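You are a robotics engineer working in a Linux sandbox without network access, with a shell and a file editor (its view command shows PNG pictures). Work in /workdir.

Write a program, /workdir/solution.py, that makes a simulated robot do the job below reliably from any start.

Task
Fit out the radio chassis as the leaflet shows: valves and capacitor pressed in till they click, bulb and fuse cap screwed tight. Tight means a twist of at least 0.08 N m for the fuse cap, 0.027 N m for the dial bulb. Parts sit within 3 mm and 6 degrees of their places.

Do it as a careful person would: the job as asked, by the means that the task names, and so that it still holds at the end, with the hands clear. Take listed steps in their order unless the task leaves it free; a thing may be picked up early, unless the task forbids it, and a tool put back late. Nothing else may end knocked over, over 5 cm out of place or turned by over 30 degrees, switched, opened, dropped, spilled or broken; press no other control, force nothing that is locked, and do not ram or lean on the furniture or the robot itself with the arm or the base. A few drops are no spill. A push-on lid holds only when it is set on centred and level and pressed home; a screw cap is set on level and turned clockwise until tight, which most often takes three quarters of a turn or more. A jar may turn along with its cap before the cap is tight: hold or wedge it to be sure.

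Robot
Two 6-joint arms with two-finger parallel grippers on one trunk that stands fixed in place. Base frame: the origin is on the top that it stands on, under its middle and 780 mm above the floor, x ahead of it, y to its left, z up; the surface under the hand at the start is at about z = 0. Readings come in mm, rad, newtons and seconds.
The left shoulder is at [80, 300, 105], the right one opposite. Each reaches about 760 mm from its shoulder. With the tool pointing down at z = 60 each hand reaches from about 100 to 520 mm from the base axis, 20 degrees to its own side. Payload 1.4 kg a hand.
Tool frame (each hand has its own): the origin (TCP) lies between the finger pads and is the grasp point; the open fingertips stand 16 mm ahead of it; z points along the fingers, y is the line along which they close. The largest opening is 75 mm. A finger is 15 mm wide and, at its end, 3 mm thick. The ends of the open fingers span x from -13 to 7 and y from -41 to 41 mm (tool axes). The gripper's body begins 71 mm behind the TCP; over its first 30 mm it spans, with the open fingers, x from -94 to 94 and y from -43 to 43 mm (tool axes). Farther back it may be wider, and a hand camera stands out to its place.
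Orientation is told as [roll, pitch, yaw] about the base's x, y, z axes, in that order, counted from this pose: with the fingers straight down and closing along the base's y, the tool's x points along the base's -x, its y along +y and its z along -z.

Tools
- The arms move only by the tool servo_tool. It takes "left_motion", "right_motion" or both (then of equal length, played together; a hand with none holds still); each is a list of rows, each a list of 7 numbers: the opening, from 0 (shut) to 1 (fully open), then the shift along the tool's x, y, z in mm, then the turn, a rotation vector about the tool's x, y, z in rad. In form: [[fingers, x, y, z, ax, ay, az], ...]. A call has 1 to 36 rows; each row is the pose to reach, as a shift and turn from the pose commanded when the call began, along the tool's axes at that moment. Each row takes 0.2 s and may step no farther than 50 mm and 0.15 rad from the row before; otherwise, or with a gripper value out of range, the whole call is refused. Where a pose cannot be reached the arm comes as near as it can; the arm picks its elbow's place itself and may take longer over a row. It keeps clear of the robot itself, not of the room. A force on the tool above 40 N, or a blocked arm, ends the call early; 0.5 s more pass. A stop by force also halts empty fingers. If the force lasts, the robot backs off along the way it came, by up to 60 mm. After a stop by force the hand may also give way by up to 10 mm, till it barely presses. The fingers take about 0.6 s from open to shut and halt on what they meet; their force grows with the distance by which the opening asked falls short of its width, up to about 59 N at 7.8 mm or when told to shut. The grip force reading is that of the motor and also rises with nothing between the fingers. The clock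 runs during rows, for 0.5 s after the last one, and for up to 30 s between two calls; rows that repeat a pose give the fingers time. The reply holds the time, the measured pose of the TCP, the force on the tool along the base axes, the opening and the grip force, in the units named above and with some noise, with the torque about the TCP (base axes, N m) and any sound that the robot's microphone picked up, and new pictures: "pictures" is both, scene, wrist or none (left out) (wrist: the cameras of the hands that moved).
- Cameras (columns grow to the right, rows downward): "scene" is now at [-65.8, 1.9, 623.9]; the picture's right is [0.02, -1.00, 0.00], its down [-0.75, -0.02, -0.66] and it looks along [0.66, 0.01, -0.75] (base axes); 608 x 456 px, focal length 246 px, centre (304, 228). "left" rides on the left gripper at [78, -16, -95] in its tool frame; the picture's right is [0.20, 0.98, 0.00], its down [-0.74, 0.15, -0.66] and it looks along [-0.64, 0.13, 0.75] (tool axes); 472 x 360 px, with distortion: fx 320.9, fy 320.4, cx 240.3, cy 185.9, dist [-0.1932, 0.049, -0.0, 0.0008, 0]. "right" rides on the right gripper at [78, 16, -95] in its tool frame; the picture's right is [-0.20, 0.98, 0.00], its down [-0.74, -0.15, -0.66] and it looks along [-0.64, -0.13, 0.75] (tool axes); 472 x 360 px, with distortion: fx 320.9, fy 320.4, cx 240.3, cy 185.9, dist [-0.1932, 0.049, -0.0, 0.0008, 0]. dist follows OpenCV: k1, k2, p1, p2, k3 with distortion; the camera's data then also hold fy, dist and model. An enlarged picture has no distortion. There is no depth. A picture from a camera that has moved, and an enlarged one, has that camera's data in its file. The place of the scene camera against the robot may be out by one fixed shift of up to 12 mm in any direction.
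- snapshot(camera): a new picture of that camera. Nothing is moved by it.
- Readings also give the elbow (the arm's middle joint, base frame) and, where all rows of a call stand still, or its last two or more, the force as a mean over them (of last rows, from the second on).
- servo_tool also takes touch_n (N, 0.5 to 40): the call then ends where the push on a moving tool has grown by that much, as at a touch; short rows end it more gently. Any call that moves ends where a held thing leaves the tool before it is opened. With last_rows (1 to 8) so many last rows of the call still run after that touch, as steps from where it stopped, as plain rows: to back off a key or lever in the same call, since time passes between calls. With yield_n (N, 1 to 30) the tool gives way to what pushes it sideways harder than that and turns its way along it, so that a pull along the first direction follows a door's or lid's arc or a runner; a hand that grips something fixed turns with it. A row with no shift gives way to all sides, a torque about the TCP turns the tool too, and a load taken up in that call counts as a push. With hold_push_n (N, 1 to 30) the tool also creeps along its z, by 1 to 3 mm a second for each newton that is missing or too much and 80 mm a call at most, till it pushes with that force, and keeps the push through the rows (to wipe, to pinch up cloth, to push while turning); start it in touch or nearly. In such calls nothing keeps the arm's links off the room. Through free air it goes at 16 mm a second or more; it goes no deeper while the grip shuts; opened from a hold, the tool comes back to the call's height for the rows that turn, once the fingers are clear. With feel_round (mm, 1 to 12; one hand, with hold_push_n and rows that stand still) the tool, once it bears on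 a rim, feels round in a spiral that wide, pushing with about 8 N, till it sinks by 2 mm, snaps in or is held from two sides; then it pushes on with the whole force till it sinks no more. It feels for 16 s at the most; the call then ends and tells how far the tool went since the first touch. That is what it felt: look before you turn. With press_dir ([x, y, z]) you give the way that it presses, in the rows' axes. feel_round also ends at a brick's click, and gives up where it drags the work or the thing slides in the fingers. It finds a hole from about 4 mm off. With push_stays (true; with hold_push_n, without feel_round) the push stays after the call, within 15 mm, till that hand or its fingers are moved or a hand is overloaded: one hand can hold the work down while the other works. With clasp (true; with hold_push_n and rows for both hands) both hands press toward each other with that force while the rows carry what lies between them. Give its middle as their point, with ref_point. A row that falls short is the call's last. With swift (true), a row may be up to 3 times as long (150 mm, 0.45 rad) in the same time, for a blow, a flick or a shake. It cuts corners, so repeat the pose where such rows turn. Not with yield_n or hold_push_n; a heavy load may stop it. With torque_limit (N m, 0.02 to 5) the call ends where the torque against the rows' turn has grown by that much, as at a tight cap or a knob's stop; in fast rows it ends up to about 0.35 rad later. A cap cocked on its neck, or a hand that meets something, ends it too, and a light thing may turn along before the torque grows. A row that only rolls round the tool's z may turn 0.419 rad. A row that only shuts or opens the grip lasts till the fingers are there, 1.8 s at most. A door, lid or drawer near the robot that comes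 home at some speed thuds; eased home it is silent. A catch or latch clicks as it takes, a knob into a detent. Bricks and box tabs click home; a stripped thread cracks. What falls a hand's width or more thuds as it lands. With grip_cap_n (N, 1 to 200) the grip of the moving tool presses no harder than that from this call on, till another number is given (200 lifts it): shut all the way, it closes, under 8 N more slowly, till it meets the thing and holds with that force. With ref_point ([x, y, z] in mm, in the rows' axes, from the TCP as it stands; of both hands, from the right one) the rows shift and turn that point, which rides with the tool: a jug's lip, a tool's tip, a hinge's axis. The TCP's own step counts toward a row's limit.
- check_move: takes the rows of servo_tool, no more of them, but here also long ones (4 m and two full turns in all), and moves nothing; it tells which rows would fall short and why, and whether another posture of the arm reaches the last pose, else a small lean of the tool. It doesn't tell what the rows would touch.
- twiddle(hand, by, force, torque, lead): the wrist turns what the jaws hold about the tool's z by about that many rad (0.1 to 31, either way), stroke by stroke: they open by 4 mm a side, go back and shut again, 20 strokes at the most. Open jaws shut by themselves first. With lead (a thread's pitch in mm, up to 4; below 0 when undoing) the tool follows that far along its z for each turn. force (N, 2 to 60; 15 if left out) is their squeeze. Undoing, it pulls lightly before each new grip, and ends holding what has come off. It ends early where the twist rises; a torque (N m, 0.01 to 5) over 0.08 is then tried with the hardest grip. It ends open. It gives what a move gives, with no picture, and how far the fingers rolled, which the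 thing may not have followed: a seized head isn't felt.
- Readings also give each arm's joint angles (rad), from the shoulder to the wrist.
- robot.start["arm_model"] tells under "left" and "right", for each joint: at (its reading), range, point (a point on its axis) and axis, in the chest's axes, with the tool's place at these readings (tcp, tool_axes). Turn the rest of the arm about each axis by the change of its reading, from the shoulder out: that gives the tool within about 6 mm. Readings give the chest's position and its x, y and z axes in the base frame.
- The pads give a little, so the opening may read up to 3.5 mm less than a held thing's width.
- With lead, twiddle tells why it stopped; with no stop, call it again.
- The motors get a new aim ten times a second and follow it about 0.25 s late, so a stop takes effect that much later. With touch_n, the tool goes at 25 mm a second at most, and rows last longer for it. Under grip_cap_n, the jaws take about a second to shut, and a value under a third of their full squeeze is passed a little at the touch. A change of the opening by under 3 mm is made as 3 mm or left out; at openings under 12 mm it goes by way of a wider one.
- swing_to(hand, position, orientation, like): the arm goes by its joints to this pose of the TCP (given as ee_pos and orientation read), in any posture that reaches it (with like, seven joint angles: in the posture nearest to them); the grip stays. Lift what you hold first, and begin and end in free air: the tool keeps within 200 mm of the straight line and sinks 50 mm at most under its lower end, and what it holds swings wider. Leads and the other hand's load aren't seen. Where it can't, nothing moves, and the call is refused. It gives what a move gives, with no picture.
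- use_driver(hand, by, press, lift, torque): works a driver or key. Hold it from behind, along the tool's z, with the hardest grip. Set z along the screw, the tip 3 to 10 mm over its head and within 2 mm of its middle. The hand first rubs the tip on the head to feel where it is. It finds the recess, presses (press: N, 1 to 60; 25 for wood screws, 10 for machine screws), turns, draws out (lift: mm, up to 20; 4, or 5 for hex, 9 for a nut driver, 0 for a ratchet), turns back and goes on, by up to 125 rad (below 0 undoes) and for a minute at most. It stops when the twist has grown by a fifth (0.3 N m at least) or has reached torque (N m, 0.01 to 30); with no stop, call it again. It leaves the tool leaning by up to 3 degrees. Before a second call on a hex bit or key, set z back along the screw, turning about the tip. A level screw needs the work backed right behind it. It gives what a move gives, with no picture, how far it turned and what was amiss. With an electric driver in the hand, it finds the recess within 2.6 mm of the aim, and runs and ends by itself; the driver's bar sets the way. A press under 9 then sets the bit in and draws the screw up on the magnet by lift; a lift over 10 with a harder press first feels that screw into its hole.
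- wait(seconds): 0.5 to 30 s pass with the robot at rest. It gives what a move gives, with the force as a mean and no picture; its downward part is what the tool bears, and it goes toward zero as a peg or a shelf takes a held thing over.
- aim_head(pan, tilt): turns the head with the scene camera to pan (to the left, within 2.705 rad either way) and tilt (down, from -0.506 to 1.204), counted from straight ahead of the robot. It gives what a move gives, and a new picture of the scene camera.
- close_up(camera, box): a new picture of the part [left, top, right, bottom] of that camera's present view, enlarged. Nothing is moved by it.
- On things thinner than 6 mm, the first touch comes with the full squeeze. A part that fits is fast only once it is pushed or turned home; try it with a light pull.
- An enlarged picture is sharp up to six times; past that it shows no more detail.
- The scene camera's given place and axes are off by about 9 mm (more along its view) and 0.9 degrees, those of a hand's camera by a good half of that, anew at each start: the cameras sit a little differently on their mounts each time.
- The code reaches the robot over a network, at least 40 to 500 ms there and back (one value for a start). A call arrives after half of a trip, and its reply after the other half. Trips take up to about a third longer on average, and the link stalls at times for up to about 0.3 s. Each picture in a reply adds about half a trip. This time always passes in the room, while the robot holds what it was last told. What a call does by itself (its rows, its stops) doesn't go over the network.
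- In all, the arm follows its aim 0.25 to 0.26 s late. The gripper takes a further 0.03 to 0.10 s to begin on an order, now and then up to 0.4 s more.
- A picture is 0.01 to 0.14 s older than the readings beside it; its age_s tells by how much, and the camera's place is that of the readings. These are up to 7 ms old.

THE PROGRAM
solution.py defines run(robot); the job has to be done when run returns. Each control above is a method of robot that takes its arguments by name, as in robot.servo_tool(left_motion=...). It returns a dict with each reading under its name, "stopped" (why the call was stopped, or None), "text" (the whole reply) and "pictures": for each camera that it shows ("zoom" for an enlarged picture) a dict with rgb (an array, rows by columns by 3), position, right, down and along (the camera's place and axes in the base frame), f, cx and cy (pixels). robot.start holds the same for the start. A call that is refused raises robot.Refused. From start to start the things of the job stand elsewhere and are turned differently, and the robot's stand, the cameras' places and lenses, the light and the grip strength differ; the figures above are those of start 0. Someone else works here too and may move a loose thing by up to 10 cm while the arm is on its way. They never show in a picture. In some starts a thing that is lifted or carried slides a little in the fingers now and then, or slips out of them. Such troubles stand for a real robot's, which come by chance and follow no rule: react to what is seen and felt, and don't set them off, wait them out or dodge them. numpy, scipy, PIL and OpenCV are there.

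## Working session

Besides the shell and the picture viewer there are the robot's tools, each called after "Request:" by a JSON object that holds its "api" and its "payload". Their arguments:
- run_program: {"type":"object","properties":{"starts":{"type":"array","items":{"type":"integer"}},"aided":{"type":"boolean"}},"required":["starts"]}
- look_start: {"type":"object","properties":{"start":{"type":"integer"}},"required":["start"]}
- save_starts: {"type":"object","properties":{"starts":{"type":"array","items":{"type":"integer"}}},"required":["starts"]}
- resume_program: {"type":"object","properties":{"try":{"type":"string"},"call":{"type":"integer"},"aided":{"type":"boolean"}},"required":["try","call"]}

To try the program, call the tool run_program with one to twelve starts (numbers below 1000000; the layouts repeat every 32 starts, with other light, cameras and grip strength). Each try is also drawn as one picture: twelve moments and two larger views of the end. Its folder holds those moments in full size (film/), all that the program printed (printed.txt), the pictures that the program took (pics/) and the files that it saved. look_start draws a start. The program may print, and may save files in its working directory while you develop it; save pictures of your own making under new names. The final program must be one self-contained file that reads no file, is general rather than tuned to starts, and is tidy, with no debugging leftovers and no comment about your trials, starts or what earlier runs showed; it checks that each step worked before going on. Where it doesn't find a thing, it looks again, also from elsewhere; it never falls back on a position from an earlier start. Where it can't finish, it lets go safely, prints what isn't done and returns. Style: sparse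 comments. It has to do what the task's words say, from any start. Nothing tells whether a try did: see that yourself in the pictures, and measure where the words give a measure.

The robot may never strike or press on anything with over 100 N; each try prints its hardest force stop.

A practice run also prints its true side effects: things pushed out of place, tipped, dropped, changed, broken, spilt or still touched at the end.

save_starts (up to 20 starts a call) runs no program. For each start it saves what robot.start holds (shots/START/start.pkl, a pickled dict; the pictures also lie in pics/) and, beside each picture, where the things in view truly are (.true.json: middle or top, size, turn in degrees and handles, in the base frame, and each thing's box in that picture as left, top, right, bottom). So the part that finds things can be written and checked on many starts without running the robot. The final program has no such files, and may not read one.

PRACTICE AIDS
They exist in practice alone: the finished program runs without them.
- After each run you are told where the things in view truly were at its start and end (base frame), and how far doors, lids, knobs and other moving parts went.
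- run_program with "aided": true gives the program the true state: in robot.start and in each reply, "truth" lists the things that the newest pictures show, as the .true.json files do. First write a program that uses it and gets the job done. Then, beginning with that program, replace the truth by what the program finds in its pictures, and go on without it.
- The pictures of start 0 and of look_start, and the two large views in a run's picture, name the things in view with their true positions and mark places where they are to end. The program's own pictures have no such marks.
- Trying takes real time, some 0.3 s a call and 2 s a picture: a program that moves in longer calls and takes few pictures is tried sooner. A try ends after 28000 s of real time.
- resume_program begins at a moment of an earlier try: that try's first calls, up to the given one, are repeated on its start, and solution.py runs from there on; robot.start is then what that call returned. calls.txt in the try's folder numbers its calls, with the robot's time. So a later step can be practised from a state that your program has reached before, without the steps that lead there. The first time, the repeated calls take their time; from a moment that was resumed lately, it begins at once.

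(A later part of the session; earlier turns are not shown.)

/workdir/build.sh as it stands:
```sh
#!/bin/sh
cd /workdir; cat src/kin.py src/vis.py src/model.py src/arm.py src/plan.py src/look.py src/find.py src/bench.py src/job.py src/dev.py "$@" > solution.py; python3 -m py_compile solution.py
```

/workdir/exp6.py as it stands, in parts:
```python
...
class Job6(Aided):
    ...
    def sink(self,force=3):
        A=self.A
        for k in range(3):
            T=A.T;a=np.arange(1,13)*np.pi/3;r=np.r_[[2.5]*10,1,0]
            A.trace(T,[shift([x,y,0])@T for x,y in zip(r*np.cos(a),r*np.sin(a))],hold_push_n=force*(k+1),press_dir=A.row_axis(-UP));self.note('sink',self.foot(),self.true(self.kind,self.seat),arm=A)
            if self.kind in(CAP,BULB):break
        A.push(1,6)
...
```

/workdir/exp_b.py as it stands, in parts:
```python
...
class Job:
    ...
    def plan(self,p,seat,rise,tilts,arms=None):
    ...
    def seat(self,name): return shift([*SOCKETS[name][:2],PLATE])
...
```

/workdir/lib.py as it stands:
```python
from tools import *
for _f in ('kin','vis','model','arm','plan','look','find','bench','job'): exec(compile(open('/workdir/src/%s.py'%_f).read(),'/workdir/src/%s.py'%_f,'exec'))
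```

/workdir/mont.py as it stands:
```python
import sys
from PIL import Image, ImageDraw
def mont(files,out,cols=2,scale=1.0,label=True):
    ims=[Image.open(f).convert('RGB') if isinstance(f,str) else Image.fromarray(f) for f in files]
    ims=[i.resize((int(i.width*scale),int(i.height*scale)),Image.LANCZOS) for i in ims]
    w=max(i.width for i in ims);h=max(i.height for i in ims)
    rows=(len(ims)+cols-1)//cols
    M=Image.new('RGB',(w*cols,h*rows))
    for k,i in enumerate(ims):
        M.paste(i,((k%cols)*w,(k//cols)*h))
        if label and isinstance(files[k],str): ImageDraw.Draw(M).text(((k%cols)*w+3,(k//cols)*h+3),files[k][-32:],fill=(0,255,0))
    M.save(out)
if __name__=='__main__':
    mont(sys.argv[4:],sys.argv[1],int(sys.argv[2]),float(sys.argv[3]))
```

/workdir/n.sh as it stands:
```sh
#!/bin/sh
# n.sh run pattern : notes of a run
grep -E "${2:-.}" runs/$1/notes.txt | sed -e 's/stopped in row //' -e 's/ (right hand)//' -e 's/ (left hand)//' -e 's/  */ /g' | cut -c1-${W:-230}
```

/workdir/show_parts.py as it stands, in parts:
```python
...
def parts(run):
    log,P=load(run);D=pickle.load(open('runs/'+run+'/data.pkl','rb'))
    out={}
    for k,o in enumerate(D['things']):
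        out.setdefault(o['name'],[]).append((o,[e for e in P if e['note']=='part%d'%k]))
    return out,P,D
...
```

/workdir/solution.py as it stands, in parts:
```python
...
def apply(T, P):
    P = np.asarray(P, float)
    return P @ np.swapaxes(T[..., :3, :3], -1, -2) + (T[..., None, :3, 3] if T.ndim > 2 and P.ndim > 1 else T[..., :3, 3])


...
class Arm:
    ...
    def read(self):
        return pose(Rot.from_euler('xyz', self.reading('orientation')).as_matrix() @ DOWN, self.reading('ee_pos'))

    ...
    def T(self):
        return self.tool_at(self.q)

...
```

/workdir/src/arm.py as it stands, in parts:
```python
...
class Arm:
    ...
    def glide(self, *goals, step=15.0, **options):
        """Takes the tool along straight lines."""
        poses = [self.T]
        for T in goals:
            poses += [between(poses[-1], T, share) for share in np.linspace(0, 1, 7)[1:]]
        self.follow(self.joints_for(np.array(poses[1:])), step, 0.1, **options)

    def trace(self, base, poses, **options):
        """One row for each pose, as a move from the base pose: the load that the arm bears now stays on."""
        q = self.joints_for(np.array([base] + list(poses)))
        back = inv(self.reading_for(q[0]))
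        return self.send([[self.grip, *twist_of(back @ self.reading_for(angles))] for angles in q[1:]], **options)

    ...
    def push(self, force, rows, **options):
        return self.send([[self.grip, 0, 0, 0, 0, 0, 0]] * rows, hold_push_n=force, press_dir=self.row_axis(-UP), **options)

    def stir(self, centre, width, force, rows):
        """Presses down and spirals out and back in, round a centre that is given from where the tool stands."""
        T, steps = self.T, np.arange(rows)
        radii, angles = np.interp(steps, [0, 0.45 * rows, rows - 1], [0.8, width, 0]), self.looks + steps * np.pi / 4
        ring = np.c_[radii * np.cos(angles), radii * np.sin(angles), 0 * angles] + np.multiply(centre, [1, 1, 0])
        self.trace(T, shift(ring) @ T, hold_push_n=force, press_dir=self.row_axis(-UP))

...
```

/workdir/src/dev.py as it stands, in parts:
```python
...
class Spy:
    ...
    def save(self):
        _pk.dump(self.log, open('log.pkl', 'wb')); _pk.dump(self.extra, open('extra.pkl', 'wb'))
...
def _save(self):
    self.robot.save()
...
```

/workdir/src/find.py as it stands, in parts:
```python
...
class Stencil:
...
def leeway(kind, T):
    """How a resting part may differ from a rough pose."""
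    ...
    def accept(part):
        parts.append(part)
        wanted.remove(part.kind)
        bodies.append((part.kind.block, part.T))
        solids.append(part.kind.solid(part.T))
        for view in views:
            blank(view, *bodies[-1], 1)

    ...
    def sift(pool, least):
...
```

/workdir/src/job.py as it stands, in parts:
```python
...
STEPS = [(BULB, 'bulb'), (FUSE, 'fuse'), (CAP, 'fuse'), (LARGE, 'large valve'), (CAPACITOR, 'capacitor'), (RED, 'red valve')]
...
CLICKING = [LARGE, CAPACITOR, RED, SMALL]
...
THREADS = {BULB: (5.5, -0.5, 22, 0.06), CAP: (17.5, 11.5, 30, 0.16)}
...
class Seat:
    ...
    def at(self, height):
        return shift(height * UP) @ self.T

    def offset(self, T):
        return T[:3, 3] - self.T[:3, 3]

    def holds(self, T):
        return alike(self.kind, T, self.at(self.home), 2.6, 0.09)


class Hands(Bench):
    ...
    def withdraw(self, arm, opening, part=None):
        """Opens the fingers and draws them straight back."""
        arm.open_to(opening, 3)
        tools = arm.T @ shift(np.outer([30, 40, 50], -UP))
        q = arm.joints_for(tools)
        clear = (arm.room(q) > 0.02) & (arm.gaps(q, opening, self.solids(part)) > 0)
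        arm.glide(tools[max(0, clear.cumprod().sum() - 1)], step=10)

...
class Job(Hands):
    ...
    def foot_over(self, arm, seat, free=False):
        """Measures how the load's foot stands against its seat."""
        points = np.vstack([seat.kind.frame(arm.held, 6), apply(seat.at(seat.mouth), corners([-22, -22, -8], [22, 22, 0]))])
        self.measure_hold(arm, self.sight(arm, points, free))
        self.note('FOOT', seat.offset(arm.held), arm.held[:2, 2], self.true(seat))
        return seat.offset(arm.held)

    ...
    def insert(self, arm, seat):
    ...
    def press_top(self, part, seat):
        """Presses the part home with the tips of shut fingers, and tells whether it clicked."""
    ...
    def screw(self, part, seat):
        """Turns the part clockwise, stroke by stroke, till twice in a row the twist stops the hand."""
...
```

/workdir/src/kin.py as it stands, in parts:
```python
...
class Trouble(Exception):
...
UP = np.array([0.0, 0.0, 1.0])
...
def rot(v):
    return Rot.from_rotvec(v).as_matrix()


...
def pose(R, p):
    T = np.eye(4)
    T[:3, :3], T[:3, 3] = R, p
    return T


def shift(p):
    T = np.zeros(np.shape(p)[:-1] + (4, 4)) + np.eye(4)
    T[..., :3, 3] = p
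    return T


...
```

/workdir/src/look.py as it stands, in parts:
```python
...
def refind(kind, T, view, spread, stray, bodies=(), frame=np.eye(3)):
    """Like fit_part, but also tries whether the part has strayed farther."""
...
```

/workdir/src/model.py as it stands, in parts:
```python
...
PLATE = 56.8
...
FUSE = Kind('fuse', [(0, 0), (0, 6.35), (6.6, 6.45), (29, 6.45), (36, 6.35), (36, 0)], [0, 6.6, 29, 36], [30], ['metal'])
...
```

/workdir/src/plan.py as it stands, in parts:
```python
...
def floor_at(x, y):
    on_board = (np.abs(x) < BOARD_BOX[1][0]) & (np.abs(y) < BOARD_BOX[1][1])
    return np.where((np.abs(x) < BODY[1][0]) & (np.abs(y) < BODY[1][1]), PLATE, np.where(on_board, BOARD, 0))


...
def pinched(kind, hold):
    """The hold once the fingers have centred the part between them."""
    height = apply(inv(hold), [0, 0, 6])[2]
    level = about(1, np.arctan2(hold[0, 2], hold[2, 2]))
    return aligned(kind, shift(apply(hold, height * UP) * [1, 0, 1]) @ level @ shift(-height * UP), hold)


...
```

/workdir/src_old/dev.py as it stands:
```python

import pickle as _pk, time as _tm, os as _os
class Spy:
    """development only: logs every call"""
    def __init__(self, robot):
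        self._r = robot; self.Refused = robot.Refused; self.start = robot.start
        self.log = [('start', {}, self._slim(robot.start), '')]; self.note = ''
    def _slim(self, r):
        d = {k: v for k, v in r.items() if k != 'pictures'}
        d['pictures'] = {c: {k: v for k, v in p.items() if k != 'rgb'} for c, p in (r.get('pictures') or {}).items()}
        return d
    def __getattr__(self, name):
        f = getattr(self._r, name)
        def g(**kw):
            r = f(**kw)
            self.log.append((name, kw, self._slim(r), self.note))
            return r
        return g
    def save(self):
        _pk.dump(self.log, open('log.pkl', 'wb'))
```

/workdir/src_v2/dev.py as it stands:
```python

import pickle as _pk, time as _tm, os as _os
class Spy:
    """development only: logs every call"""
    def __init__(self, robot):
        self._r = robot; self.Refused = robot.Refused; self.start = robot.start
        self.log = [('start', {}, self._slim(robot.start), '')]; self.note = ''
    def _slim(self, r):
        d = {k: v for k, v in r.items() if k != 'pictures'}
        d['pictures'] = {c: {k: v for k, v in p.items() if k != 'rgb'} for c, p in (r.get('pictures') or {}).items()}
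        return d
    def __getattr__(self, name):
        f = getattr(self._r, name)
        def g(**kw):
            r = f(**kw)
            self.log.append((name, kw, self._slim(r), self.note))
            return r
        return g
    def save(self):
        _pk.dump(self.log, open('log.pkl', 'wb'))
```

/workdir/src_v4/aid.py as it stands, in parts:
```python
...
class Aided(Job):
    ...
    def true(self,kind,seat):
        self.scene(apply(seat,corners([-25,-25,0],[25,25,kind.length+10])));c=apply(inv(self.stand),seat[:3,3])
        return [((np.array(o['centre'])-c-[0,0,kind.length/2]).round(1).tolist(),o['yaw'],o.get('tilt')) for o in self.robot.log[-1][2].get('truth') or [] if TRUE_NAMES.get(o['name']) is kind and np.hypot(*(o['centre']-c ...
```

```bash
cd /workdir && ./py mont.py tmp/a.png 3 1.0 runs/011_start32/d0233_confirm.jpg runs/011_start32/d0238_hold.jpg runs/011_start32/d0245_hold.jpg runs/011_start32/d0251_hold.jpg runs/011_start32/d0259_EXAMINE.jpg runs/011_start32/d0145_hold.jpg; for s in 32 34 39; do W=170 ./n.sh 011_start$s 'TROUBLE|FAILED|DONE|EXAMINE|survey|changed' | cut -c1-110| head -30; done
```

```text
84 survey 14 red valve 0.10 [ 75. -216. 48.] [-0. 0. 1.]; capacitor 0.10 [ 7. -446. 16.] [-0.7 0.7 -0. ]; copp
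156 EXAMINE 0.9 64 [-0.23 0.11 4.73] [0. 0.] true [-0.8 1. 5.5] 173.0 0
228 EXAMINE 0.87 59 [-0.22 0.02 -0.75] [0. 0.01] true [-0.8 1. -0.5] 175.0 0
228 DONE bulb bulb t 117 real 748 cpu 140
259 EXAMINE 0.84 88 [-0.03 0.17 12.49] [-0. 0.01] true [-1. 1.9 12.5] 16.0 2
272 EXAMINE 0.83 90 [-0.07 0.17 12.63] [-0.01 0.01] true [-1. 1.9 12.5] 16.0 2
285 EXAMINE 0.83 90 [-0.06 0.17 12.61] [-0.01 0.01] true [ 0. 1.9 12.5] 16.0 2
285 TROUBLE the fuse is not home
325 survey 14 capacitor 0.10 [ 8. -446. 15.] [-0.7 0.7 -0. ]; red valve 0.08 [-239. 66. 40.] [0. 0. 1.]; coppe
353 EXAMINE 0.82 88 [-0.02 0.2 12.53] [-0.01 0.01] true [ 0. 1.9 12.5] 16.0 1
366 EXAMINE 0.83 90 [-0.05 0.16 12.56] [-0.01 0.01] true [ 0. 1.9 12.5] 16.0 1
379 EXAMINE 0.83 90 [-0.05 0.19 12.59] [-0.01 0.01] true [ 0. 1.9 12.5] 16.0 1
379 TROUBLE the fuse is not home
419 survey 14 capacitor 0.12 [ 8. -447. 15.] [-0.7 0.7 -0. ]; copper coil 0.11 [-107. -254. 37.] [0. 0. 1.]; r
447 EXAMINE 0.83 88 [ 0.01 0.29 12.43] [-0. -0.01] true [ 0. 0.9 12.5] 16.0 1
460 EXAMINE 0.83 90 [-0.01 0.26 12.39] [-0. -0.01] true [ 0. 1.9 12.5] 16.0 1
473 EXAMINE 0.83 90 [-0.03 0.25 12.47] [-0. -0.01] true [ 0. 1.9 12.5] 16.0 1
473 TROUBLE the fuse is not home
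516 survey 14 copper coil 0.12 [-107. -254. 37.] [ 0. -0. 1.]; capacitor 0.10 [ 7. -447. 15.] [-0.7 0.7 -0. ];
544 EXAMINE 0.83 88 [-0. 0.24 12.59] [-0.01 0.01] true [ 0. 1.9 12.5] 16.0 1
557 EXAMINE 0.84 92 [-0.01 0.23 12.56] [-0.01 0.01] true [ 0. 1.9 12.5] 16.0 1
570 EXAMINE 0.84 90 [-0.1 0.19 12.61] [-0.01 0.01] true [ 0. 1.9 12.5] 16.0 1
570 TROUBLE the fuse is not home
610 survey 14 capacitor 0.09 [ 7. -446. 16.] [-0.7 0.7 0. ]; red valve 0.08 [-240. 66. 40.] [0. 0. 1.]; copper
638 EXAMINE 0.82 88 [ 0.05 0.17 12.39] [-0.01 0. ] true [ 0. 1.9 12.5] 16.0 1
651 EXAMINE 0.83 90 [ 0.03 0.19 12.45] [-0.01 0. ] true [ 0. 1.9 12.5] 16.0 1
664 EXAMINE 0.83 90 [-0.02 0.17 12.39] [-0.01 0. ] true [ 0. 1.9 12.5] 16.0 1
664 TROUBLE the fuse is not home
704 survey 13 capacitor 0.11 [ 7. -447. 15.] [-0.7 0.7 -0. ]; copper coil 0.11 [-107. -254. 37.] [0. 0. 1.]; r
704 TROUBLE no fuse was found
81 survey 14 capacitor 0.05 [ 88. -351. 24.] [-0.5 -0.8 -0. ]; silver coil 0.05 [ 12. 317. 38.] [ 0. -0. 1.]; 
125 EXAMINE 0.85 63 [-0.23 0.01 5.06] [0.01 0. ] true [-0.8 1. 5.5] 157.0 0
192 EXAMINE 0.91 46 [ 0.53 -0.02 -1.45] [-0.01 0.02] true [-0.8 1. -0.5] 161.0 0
192 DONE bulb bulb t 120 real 709 cpu 140
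223 EXAMINE 0.72 92 [-0.19 0.15 14.65] [0. 0.01] true [ 0. 0.9 14.5] -79.0 0
236 EXAMINE 0.67 71 [-0.28 0.16 9.22] [-0.04 -0.01] true [-3. 0.9 13.5] -79.0 9
249 EXAMINE 0.67 73 [-0.32 0.15 9.23] [-0.04 -0.01] true [-3. 0.9 13.5] -79.0 9
249 TROUBLE the fuse is not home
290 survey 13 capacitor 0.05 [ 88. -351. 24.] [-0.6 -0.8 -0. ]; small valve 0.06 [-63. 408. 12.] [ 0.7 -0.7 -0
290 TROUBLE no fuse was found
330 survey 13 capacitor 0.06 [ 88. -351. 24.] [-0.6 -0.8 -0. ]; screening can 0.01 [ 65. 411. 17.] [-0. 1. 0.]
330 TROUBLE no fuse was found
371 survey 13 capacitor 0.06 [ 88. -351. 23.] [-0.6 -0.8 -0. ]; small valve 0.06 [-63. 409. 11.] [ 0.7 -0.7 -0
371 TROUBLE no fuse was found
411 survey 13 capacitor 0.05 [ 88. -351. 24.] [-0.6 -0.8 -0. ]; small valve 0.06 [-63. 408. 12.] [ 0.7 -0.7 -0
411 TROUBLE no fuse was found
451 survey 13 capacitor 0.06 [ 88. -351. 24.] [-0.6 -0.8 -0. ]; screening can 0.02 [ 65. 411. 17.] [0. 1. 0.];
451 TROUBLE no fuse was found
451 FAILED fuse fuse no fuse was found
482 EXAMINE 0.84 121 [ 1.24 -0.34 21.06] [-0.04 -0. ] true [-1. -0.1 22.5] 154.0 2
574 EXAMINE 0.84 120 [ 3.51 -0.42 20.13] [-0.02 -0.02] true [ 2. -0.1 22.5] -36.0 1
574 TROUBLE the fuse cap does not get tight
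616 survey 13 capacitor 0.06 [ 88. -351. 24.] [-0.6 -0.8 -0. ]; small valve 0.05 [-63. 408. 11.] [ 0.7 -0.7 -0
648 EXAMINE 0.86 120 [ 0.34 -0.96 20.12] [-0.02 0. ] true [-2. -0.1 22.5] -35.0 0
740 EXAMINE 0.73 120 [ 2.78 0.82 21.12] [-0.02 -0.01] true [ 2. 1.9 21.5] 100.0 1
740 TROUBLE the fuse cap does not get tight
781 survey 13 capacitor 0.06 [ 88. -351. 24.] [-0.6 -0.8 -0. ]; small valve 0.06 [-63. 408. 12.] [ 0.7 -0.7 -0
813 EXAMINE 0.85 121 [ 0.38 -0.54 19.67] [-0.03 0.01] true [-2. 0.9 21.5] 100.0 1
905 EXAMINE 0.81 120 [ 3.92 -0.01 20.03] [-0.01 -0.01] true [ 3. 0.9 21.5] -94.0 1
905 TROUBLE the fuse cap does not get tight
85 survey 14 capacitor 0.11 [ 110. -323. 23.] [ 0.9 0.3 -0. ]; bulb 0.09 [-129. -403. 9.] [0.4 0.9 0. ]; coppe
127 EXAMINE 0.87 65 [-0.16 0.04 4.8 ] [0. 0.] true [-0.8 1. 5.5] 167.0 0
199 EXAMINE 0.95 45 [-0.36 -0.88 -0.59] [0.02 0.04] true [-0.8 1. -0.5] 154.0 0
199 DONE bulb bulb t 118 real 668 cpu 141
234 EXAMINE 0.8 88 [ 0.07 0.32 12.13] [-0.01 0. ] true [-1. 0.9 12.5] -18.0 1
247 EXAMINE 0.82 92 [ 0.05 0.23 12.28] [-0.01 0. ] true [-1. 0.9 12.5] -18.0 1
260 EXAMINE 0.82 92 [ 0.01 0.23 12.3 ] [-0.01 0. ] true [-1. 1.9 12.5] -18.0 1
260 TROUBLE the fuse is not home
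300 survey 13 capacitor 0.12 [ 110. -323. 24.] [ 0.9 0.3 -0. ]; red valve 0.03 [ 22. -215. 24.] [-0. -1. 0.1];
300 TROUBLE no fuse was found
341 survey 13 capacitor 0.13 [ 110. -323. 24.] [ 0.9 0.3 -0. ]; copper coil 0.07 [ 73. -407. 28.] [-0. 0. 1.];
341 TROUBLE no fuse was found
382 survey 13 capacitor 0.11 [ 110. -323. 23.] [ 0.9 0.3 -0. ]; copper coil 0.05 [ 73. -406. 28.] [-0. 0. 1.];
382 TROUBLE no fuse was found
421 survey 13 capacitor 0.12 [ 110. -323. 24.] [ 0.9 0.3 -0. ]; red valve 0.02 [ 22. -215. 24.] [-0. -1. 0.1];
421 TROUBLE no fuse was found
462 survey 13 capacitor 0.12 [ 110. -323. 24.] [ 0.9 0.3 -0. ]; copper coil 0.07 [ 73. -407. 28.] [-0. 0. 1.];
462 TROUBLE no fuse was found
462 FAILED fuse fuse no fuse was found
493 EXAMINE 0.84 121 [ 0.46 0.04 20.7 ] [-0.01 -0. ] true [-1. 0.9 22.5] 33.0 1
585 EXAMINE 0.86 120 [ 2.54 1.03 21.09] [-0.01 -0.02] true [ 1. 1.9 22.5] -146.0 1
585 TROUBLE the fuse cap does not get tight
628 survey 13 capacitor 0.11 [ 110. -323. 23.] [ 0.9 0.3 -0. ]; copper coil 0.05 [ 73. -406. 29.] [-0. 0. 1.];
657 EXAMINE 0.84 121 [ 0.46 0.59 20.28] [-0.02 -0. ] true [-2. 0.9 22.5] -145.0 0
749 EXAMINE 0.86 120 [ 2.68 1.12 20.76] [-0.01 -0.02] true [ 1. 1.9 21.5] 80.0 1
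749 TROUBLE the fuse cap does not get tight
790 survey 13 capacitor 0.12 [ 110. -323. 24.] [ 0.9 0.3 -0. ]; red valve 0.03 [ 22. -215. 24.] [-0. -1. 0.1];
819 EXAMINE 0.84 121 [ 0.7 0.15 19.97] [-0.01 -0. ] true [-1. 0.9 21.5] 79.0 0
911 EXAMINE 0.85 120 [ 1.18 1.66 20.17] [-0.01 -0.03] true [ 0. 2.9 21.5] 18.0 1
911 TROUBLE the fuse cap does not get tight
```

View /workdir/tmp/a.png

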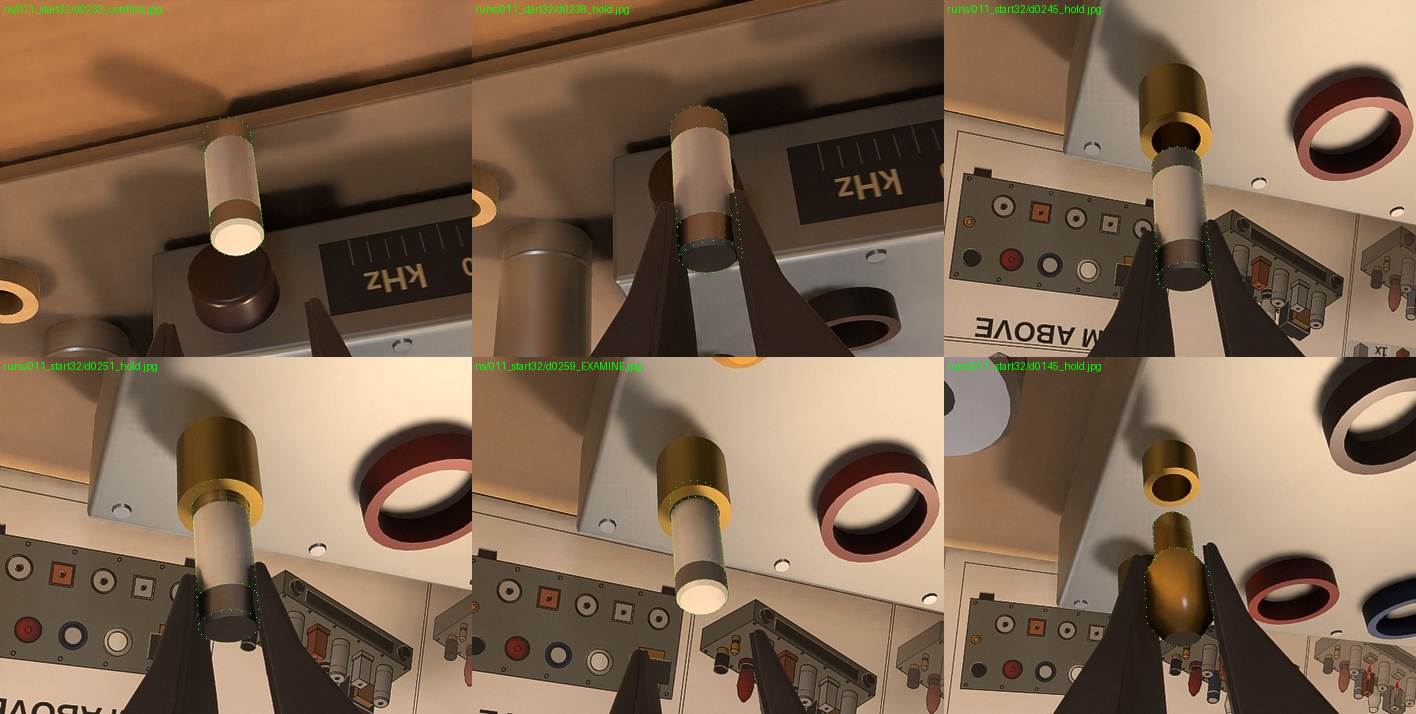

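```bash
cd /workdir && sed -n '246,256p' runs/011_start32/calls.txt | cut -c1-150; cp solution.py tmp/sol_011.py; cat > exp8.py <<'E'
import numpy as np
from scipy.spatial.transform import Rotation as Rot
MODE=open('/workdir/tmp/mode').read().split()
def run(robot):
    t=np.radians(20);down=np.array([-np.sin(t),0,np.cos(t)]);e1=np.array([np.cos(t),0,np.sin(t)]);e2=np.array([0,1.,0])
    foot=np.array([0,0,7.])+down*27
    R=Rot.from_euler('xyz',robot.start['right_orientation']).as_matrix()@np.diag([-1,1,-1.]);print('down',(R.T@[0,0,-1]).round(2))
    def show(tag,r):
        z=robot.close_up(camera='right',box=[100,60,380,270])
        print(tag,[(np.array(o['centre'])-[436,-116,75.5],o['yaw'],o['tilt']) for o in z['truth'] if 'cartridge' in o['name']],r['right_contact_force'],r['right_torque'],r['stopped'],[l for l in r['text'].splitlines() if l.startswith('heard')])
    def go(rows,f):return robot.servo_tool(right_motion=[[0.]+[float(v) for v in r] for r in rows],hold_push_n=f,press_dir=[float(v) for v in down])
    def turn(v):return np.r_[foot-Rot.from_rotvec(v).apply(foot),v]
    for m in MODE:
        kind,f=m.split(':');f=float(f)
        if kind=='push':r=go([np.zeros(6)]*6,f)
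        if kind=='wobble':
            k=np.arange(32);a=np.interp(k,[0,8,22,31],[.02,.06,.06,0]);r=go([turn(x*(np.cos(b)*e1+np.sin(b)*e2)) for x,b in zip(a,k*np.pi/4)],f)
        if kind=='twist':r=go([turn(down*a) for a in [.1,.2,.3,.2,.1,0,-.1,-.2,-.3,-.2,-.1,0]*2],f)
        show(m,r)
E
cp exp8.py solution.py; echo push:5 push:10 push:15 push:20 push:25 push:30 push:1 > tmp/mode
```

```text
246 489.8 s servo_tool
247 490.7 s servo_tool
248 491.9 s servo_tool
249 499.0 s servo_tool
250 499.2 s close_up
251 499.4 s close_up
252 503.5 s servo_tool
253 507.0 s servo_tool
254 510.4 s servo_tool
255 512.1 s servo_tool
256 513.6 s servo_tool
```

Request:
{"api": "resume_program", "payload": {"try": "011_start32", "call": 251, "aided": true}}

```text
start 32: the program ran to its end; ended at 514 s after 14 calls; force stops 0; side effects: rad fuse is still touched; picture: runs/012_start32/film.png
truly, at the start (base frame, mm): radio chassis middle [384.0, 20.0, 59.0], turned -90.0 degrees; screening can middle [390.0, 235.0, 44.0], turned -90.0 degrees; screening can middle [236.0, 249.0, 16.0], turned -88.0 degrees; screening can middle [359.0, -183.0, 44.0], turned -180.0 degrees; copper coil middle [283.0, -234.0, 37.0], turned -113.0 degrees; fuse cartridge middle [276.0, -110.0, 27.0], turned -15.0 degrees; small valve middle [259.0, 99.0, 11.0], turned 172.0 degrees; small valve middle [469.0, 380.0, 20.0], turned -137.0 degrees; small valve middle [496.0, 314.0, 20.0], turned 17.0 degrees; large valve middle [465.0, 235.0, 55.0], turned -90.0 degrees; red valve middle [465.0, -195.0, 49.0], turned -90.0 degrees; blue capacitor middle [397.0, -426.0, 15.0], turned 45.0 degrees; fuse cap middle [375.0, -305.0, 24.0], turned 109.0 degrees; dial bulb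 middle [416.0, -210.0, 17.0], turned 121.0 degrees; rechargeable battery middle [300.0, -440.0, 25.0], turned -71.0 degrees; number wheel middle [505.0, -470.0, 52.0], turned to 0.0 degrees (shut 0.0, open 270.0)
truly, at the end (base frame, mm): radio chassis middle [384.0, 20.0, 59.0], turned -90.0 degrees; screening can middle [390.0, 235.0, 44.0], turned -90.0 degrees; screening can middle [236.0, 249.0, 16.0], turned -88.0 degrees; screening can middle [359.0, -183.0, 44.0], turned -180.0 degrees; silver coil middle [228.0, 437.0, 13.0], turned -37.0 degrees; copper coil middle [283.0, -234.0, 37.0], turned -113.0 degrees; fuse cartridge middle [435.0, -114.0, 78.0], turned 16.0 degrees; small valve middle [259.0, 99.0, 11.0], turned 172.0 degrees; small valve middle [469.0, 380.0, 20.0], turned -137.0 degrees; small valve middle [496.0, 314.0, 20.0], turned 17.0 degrees; large valve middle [465.0, 235.0, 55.0], turned -90.0 degrees; red valve middle [151.0, 86.0, 40.0], turned -25.0 degrees; fuse cap middle [375.0, -305.0, 24.0], turned 109.0 degrees; dial bulb middle [382.0, -125.0, 74.0], turned 175.0 degrees; radio board middle [390.0, 20.0, 9.0], turned -90.0 degrees; radio leaflet middle [605.0, 20.0, 133.0], turned -90.0 degrees
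truly, parts that move: number wheel turns from 0 (shut) to 270 (open) degrees: 0 at the start, 0 to 0 on the way, 0 at the end; embosser lever turns from 0 (shut) to 35 (open) degrees: -0 at the start, -0 to -0 on the way, -0 at the end; coin counter switch slides from 0 (shut) to 25 (open) mm: 0 at the start, 0 to 0 on the way, 0 at the end
down [0.29 0.   0.96]
push:5 [(array([ 0. ,  1. , 15.5]), 16.0, 2)] [-5.1, -2.7, 6.3] [0.04, -0.09, -0.01] None []
push:10 [(array([ 0. ,  2. , 12.5]), 16.0, 2)] [-7.0, -2.9, 11.4] [0.05, -0.07, 0.01] None []
push:15 [(array([ 0. ,  2. , 11.5]), 16.0, 3)] [-4.2, -2.6, 18.8] [-0.06, 0.06, 0.05] None []
push:20 [(array([-1. ,  2. ,  5.5]), 16.0, 4)] [-4.1, -2.5, 21.9] [0.02, -0.03, 0.05] None []
push:25 [(array([0. , 2. , 5.5]), 16.0, 4)] [-5.5, -3.6, 26.2] [0.12, -0.2, 0.06] None []
push:30 [(array([0. , 2. , 4.5]), 16.0, 4)] [-9.4, -5.3, 30.8] [0.2, -0.34, 0.12] None []
push:1 [(array([-1. ,  2. ,  2.5]), 16.0, 3)] [2.6, 1.7, 5.6] [-0.08, 0.08, -0.02] None []
```

```bash
cd /workdir; sed -i 's/t=np.radians(20)/t=np.radians(-20)/' exp8.py; cp exp8.py solution.py; echo wobble:4 wobble:4 wobble:7 wobble:10 push:1 > tmp/mode
```

```text
(no output)
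```

Request:
{"api": "resume_program", "payload": {"try": "011_start32", "call": 251, "aided": true}}

```text
start 32: the program ran to its end; ended at 531 s after 10 calls; force stops 0; side effects: rad fuse is still touched; picture: runs/013_start32/film.png
truly, at the start (base frame, mm): radio chassis middle [384.0, 20.0, 59.0], turned -90.0 degrees; screening can middle [390.0, 235.0, 44.0], turned -90.0 degrees; screening can middle [236.0, 249.0, 16.0], turned -88.0 degrees; screening can middle [359.0, -183.0, 44.0], turned -180.0 degrees; copper coil middle [283.0, -234.0, 37.0], turned -113.0 degrees; fuse cartridge middle [276.0, -110.0, 27.0], turned -15.0 degrees; small valve middle [259.0, 99.0, 11.0], turned 172.0 degrees; small valve middle [469.0, 380.0, 20.0], turned -137.0 degrees; small valve middle [496.0, 314.0, 20.0], turned 17.0 degrees; large valve middle [465.0, 235.0, 55.0], turned -90.0 degrees; red valve middle [465.0, -195.0, 49.0], turned -90.0 degrees; blue capacitor middle [397.0, -426.0, 15.0], turned 45.0 degrees; fuse cap middle [375.0, -305.0, 24.0], turned 109.0 degrees; dial bulb middle [416.0, -210.0, 17.0], turned 121.0 degrees; rechargeable battery middle [300.0, -440.0, 25.0], turned -71.0 degrees; number wheel middle [505.0, -470.0, 52.0], turned to 0.0 degrees (shut 0.0, open 270.0)
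truly, at the end (base frame, mm): radio chassis middle [384.0, 20.0, 59.0], turned -90.0 degrees; screening can middle [390.0, 235.0, 44.0], turned -90.0 degrees; screening can middle [236.0, 249.0, 16.0], turned -88.0 degrees; screening can middle [359.0, -183.0, 44.0], turned -180.0 degrees; silver coil middle [228.0, 437.0, 13.0], turned -37.0 degrees; copper coil middle [283.0, -234.0, 37.0], turned -113.0 degrees; fuse cartridge middle [435.0, -115.0, 75.0], turned 19.0 degrees; small valve middle [259.0, 99.0, 11.0], turned 172.0 degrees; small valve middle [469.0, 380.0, 20.0], turned -137.0 degrees; small valve middle [496.0, 314.0, 20.0], turned 17.0 degrees; large valve middle [465.0, 235.0, 55.0], turned -90.0 degrees; red valve middle [151.0, 86.0, 40.0], turned -25.0 degrees; blue capacitor middle [397.0, -426.0, 15.0], turned 45.0 degrees; fuse cap middle [375.0, -305.0, 24.0], turned 109.0 degrees; dial bulb middle [382.0, -125.0, 74.0], turned 175.0 degrees; radio board middle [390.0, 20.0, 9.0], turned -90.0 degrees
truly, parts that move: number wheel turns from 0 (shut) to 270 (open) degrees: 0 at the start, 0 to 0 on the way, 0 at the end
down [0.29 0.   0.96]
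wobble:4 [(array([-1. ,  1. , 11.5]), 16.0, 2)] [-6.1, -3.3, 0.5] [0.12, -0.01, 0.04] None []
wobble:4 [(array([-1. ,  1. ,  7.5]), 16.0, 1)] [-5.0, -3.7, 1.3] [0.15, -0.06, 0.07] None []
wobble:7 [(array([-1. ,  1. ,  2.5]), 17.0, 0)] [-4.2, -2.7, 4.3] [0.16, -0.06, 0.05] None []
wobble:10 [(array([-1. ,  1. , -0.5]), 19.0, 0)] [-3.6, -2.6, 8.4] [0.13, -0.07, 0.03] None []
push:1 [(array([-1. ,  1. , -0.5]), 19.0, 0)] [-4.9, -2.9, 3.7] [0.17, -0.03, 0.03] None []
```

```bash
cd /workdir; echo twist:4 twist:7 twist:10 twist:14 push:1 > tmp/mode
```

```text
(no output)
```

Request:
{"api": "resume_program", "payload": {"try": "011_start32", "call": 251, "aided": true}}

```text
start 32: the program ran to its end; ended at 525 s after 10 calls; force stops 0; side effects: rad fuse is still touched; picture: runs/014_start32/film.png
truly, at the start (base frame, mm): radio chassis middle [384.0, 20.0, 59.0], turned -90.0 degrees; screening can middle [390.0, 235.0, 44.0], turned -90.0 degrees; screening can middle [236.0, 249.0, 16.0], turned -88.0 degrees; screening can middle [359.0, -183.0, 44.0], turned -180.0 degrees; copper coil middle [283.0, -234.0, 37.0], turned -113.0 degrees; fuse cartridge middle [276.0, -110.0, 27.0], turned -15.0 degrees; small valve middle [259.0, 99.0, 11.0], turned 172.0 degrees; small valve middle [469.0, 380.0, 20.0], turned -137.0 degrees; small valve middle [496.0, 314.0, 20.0], turned 17.0 degrees; large valve middle [465.0, 235.0, 55.0], turned -90.0 degrees; red valve middle [465.0, -195.0, 49.0], turned -90.0 degrees; blue capacitor middle [397.0, -426.0, 15.0], turned 45.0 degrees; fuse cap middle [375.0, -305.0, 24.0], turned 109.0 degrees; dial bulb middle [416.0, -210.0, 17.0], turned 121.0 degrees; rechargeable battery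 middle [300.0, -440.0, 25.0], turned -71.0 degrees; number wheel middle [505.0, -470.0, 52.0], turned to 0.0 degrees (shut 0.0, open 270.0)
truly, at the end (base frame, mm): radio chassis middle [384.0, 20.0, 59.0], turned -90.0 degrees; screening can middle [390.0, 235.0, 44.0], turned -90.0 degrees; screening can middle [236.0, 249.0, 16.0], turned -88.0 degrees; screening can middle [359.0, -183.0, 44.0], turned -180.0 degrees; silver coil middle [228.0, 437.0, 13.0], turned -37.0 degrees; copper coil middle [283.0, -234.0, 37.0], turned -113.0 degrees; fuse cartridge middle [435.0, -114.0, 75.0], turned 17.0 degrees; small valve middle [259.0, 99.0, 11.0], turned 172.0 degrees; small valve middle [469.0, 380.0, 20.0], turned -137.0 degrees; small valve middle [496.0, 314.0, 20.0], turned 17.0 degrees; large valve middle [465.0, 235.0, 55.0], turned -90.0 degrees; red valve middle [151.0, 86.0, 40.0], turned -25.0 degrees; blue capacitor middle [397.0, -426.0, 15.0], turned 45.0 degrees; fuse cap middle [375.0, -305.0, 24.0], turned 109.0 degrees; dial bulb middle [382.0, -125.0, 74.0], turned 175.0 degrees; radio board middle [390.0, 20.0, 9.0], turned -90.0 degrees
truly, parts that move: number wheel turns from 0 (shut) to 270 (open) degrees: 0 at the start, 0 to 0 on the way, 0 at the end
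down [0.29 0.   0.96]
twist:4 [(array([-1. ,  2. ,  9.5]), 17.0, 2)] [1.7, 0.2, 6.7] [0.02, 0.11, 0.18] None []
twist:7 [(array([-1. ,  1. ,  2.5]), 17.0, 1)] [-3.9, -3.3, 6.0] [0.03, 0.04, 0.18] None []
twist:10 [(array([-1. ,  1. , -0.5]), 17.0, 1)] [1.4, -0.4, 16.2] [0.09, 0.02, 0.23] None []
twist:14 [(array([-1. ,  1. , -0.5]), 18.0, 1)] [2.1, 0.2, 15.2] [0.1, -0.01, 0.21] None []
push:1 [(array([-1. ,  2. , -0.5]), 17.0, 1)] [-3.2, -1.7, 5.2] [0.13, -0.08, 0.1] None []
```

```bash
cd /workdir && cat > sub.py <<'E'
def sub(f,a,b,n=1):
    f='/workdir/src/'+f+'.py';s=open(f).read(); assert s.count(a)>=1,(f,a); open(f,'w').write(s.replace(a,b,n))
E
./py - <<'E'
from sub import sub
sub('arm','''    def row_axis(''','''    def wriggle(self, point, force):
        """Presses down while twisting to and fro, and rocking a little, about the point."""
        steps = np.arange(1, 25) * np.pi / 4
        rock = 0.03 * np.sin(steps / 6)
        turns = rot(np.c_[rock * np.cos(0.7 * steps), rock * np.sin(0.7 * steps), 0.18 * np.sin(steps)])
        T = self.T
        self.trace(T, [pose(R, point) @ shift(-point) @ T for R in turns], hold_push_n=force, press_dir=self.row_axis(-UP))

    def row_axis(''')
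sub('job','''        for force in () if kind in THREADS else (3, 6, 9) if kind is FUSE else (4,):
            arm.stir([0, 0, 0], 2.5, force, 14)
            self.note('sink', seat.offset(arm.held), self.true(seat), arm=arm)
        if kind in CLICKING:
            self.press(arm, seat)
        else:
            arm.push(1, 5)
        clicked = 'snap' in arm.sounds
        part.T = seat.at(max(seat.rest, seat.offset(arm.held)[2] + 2) if kind is FUSE else seat.rest)
''','''        height = seat.rest if kind in THREADS else self.sink(arm, seat)
        if kind in CLICKING:
            self.press(arm, seat)
        else:
            arm.push(1, 6)
        clicked = 'snap' in arm.sounds
        part.T = seat.at(0 if clicked else max(height, 0))
''')
sub('job','''    def press(self''','''    def sink(self, arm, seat):
        """Works the load down its socket; gives the height that its foot is left at."""
        for force in (7, 11, 15, 19, 23) if seat.kind is FUSE else (4, 8, 12):
            if seat.kind is FUSE:
                arm.wriggle(seat.at(seat.mouth)[:3, 3], force)
            else:
                arm.stir([0, 0, 0], 2.5, force, 14)
            self.note('sink', force, seat.offset(arm.held), arm=arm)
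            height = self.foot_over(arm, seat)[2]
            if height < (4 if seat.kind in CLICKING else 0.5 if seat.kind is FUSE else 1.5):
                break
        return height

    def press(self''')
sub('job',"else (12,):","else (25,) if seat.kind is FUSE else (10,):")
sub('job',"refind(kind, tool @ arm.hold, view","refind(kind, tool @ pinched(kind, arm.hold), view")
sub('job',"np.array([1.5, 1, 1.5, 0.025, 0.04, 0.025])","np.array([1.5, 0.8, 1.5, 0.012, 0.03, 0.012])")
sub('job','''            elif part:
                self.parts.remove(part)
                arm.load = None
                arm.glide(shift(20 * UP) @ arm.T)
''','''            elif part:
                part.T, part.level, arm.load = arm.held, 3, None
                if floor_at(*part.T[:2, 3]) < PLATE or part.T[2, 3] > PLATE + 20:
                    self.parts.remove(part)
                self.withdraw(arm, 2 * part.kind.radius + 8, part)
''')
sub('job','''        self.insert(arm, seat)
        part.socket, part.T = seat.name, seat.at(seat.home)
        return True
''','''        if not self.insert(arm, seat):
            self.note('NOT HOME')
            return False
        part.socket, part.T = seat.name, seat.at(seat.home)
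        return True
''')
sub('job','''        if kind in THREADS:
            self.screw(part, seat)
        for _ in range(2):
            if kind not in THREADS and (seat.offset(part.T)[2] > 1.8 or (kind in CLICKING and not clicked)):
                clicked |= self.press_top(part, seat)
        if not seat.holds(part.T) or (kind in CLICKING and not clicked):
            raise Trouble('the %s is not home' % kind.name)
''','''        if kind in THREADS:
            return self.screw(part, seat) and seat.holds(part.T)
        if 1.8 < seat.offset(part.T)[2] < 7 or (kind in CLICKING and not clicked):
            clicked |= self.press_top(part, seat)
        return seat.holds(part.T) and (clicked or kind not in CLICKING)
''')
sub('job','''        if stops < 2:
            raise Trouble('the %s does not get tight' % kind.name)
''','''        return stops == 2
''')
sub('job','''        spread = leeway(kind, before) + [0, 0, 0.7, 0.005, 0.005, 0]
''','''        spread = leeway(kind, before) + [0, 0, 2.5 if floor_at(*before[:2, 3]) == PLATE else 0.7, 0.005, 0.005, 0]
''')
sub('find','''    for part in known:
        if part.socket:
            accept(part)
    sift([(part.kind, part.T) for part in known if not part.socket], -0.08)
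''','''    for part in known:
        if floor_at(*part.T[:2, 3]) == PLATE:
            accept(part)
    sift([(part.kind, part.T) for part in known if part not in parts], -0.08)
''')
sub('dev',"        for kind, name in STEPS:\n","""        start = _os.getcwd().split('start')[-1]; plan = dict(l.split(':') for l in open('/workdir/tmp/steps').read().split())
        for kind, name in [STEPS[int(k)] for k in plan[start].split(',')] if start in plan else STEPS:
""")
sub('dev',"job.arms[0].reply['time_s'], _tm.time() - t0, _tm.process_time()))","max(a.reply['time_s'] for a in job.arms), _tm.time() - t0, _tm.process_time()), 'MB', _rs.getrusage(0).ru_maxrss // 1024)")
sub('dev',"import pickle as _pk,","import resource as _rs, pickle as _pk,")
sub('dev',"def _save(self):\n    self.robot.save()\n","""_advance = Job.advance
def _limited(self, seat):
    seat.n = getattr(seat, 'n', 0) + 1; seat.n0 = getattr(seat, 'n0', len(self.robot.log))
    if len(self.robot.log) - seat.n0 > int(open('/workdir/tmp/calls').read()): raise _Enough()
    return _advance(self, seat)
class _Enough(Exception): pass
Job.advance = _limited
""")
sub('dev',"except (Trouble, robot.Refused) as e:","except (Trouble, robot.Refused, _Enough) as e:")
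sub('dev',"p.merit","p.merit") if 0 else None
sub('bench',"p.merit, p.middle","getattr(p, 'merit', 9), p.middle")
E
echo 130 > tmp/calls; echo 2400 > tmp/limit; echo "32:1,2,3 33:1,2,12 34:4,5,13 35:6,9,13 36:3,7,10 38:8,11,13" > tmp/steps; ./build.sh
```

```text
(no output)
```

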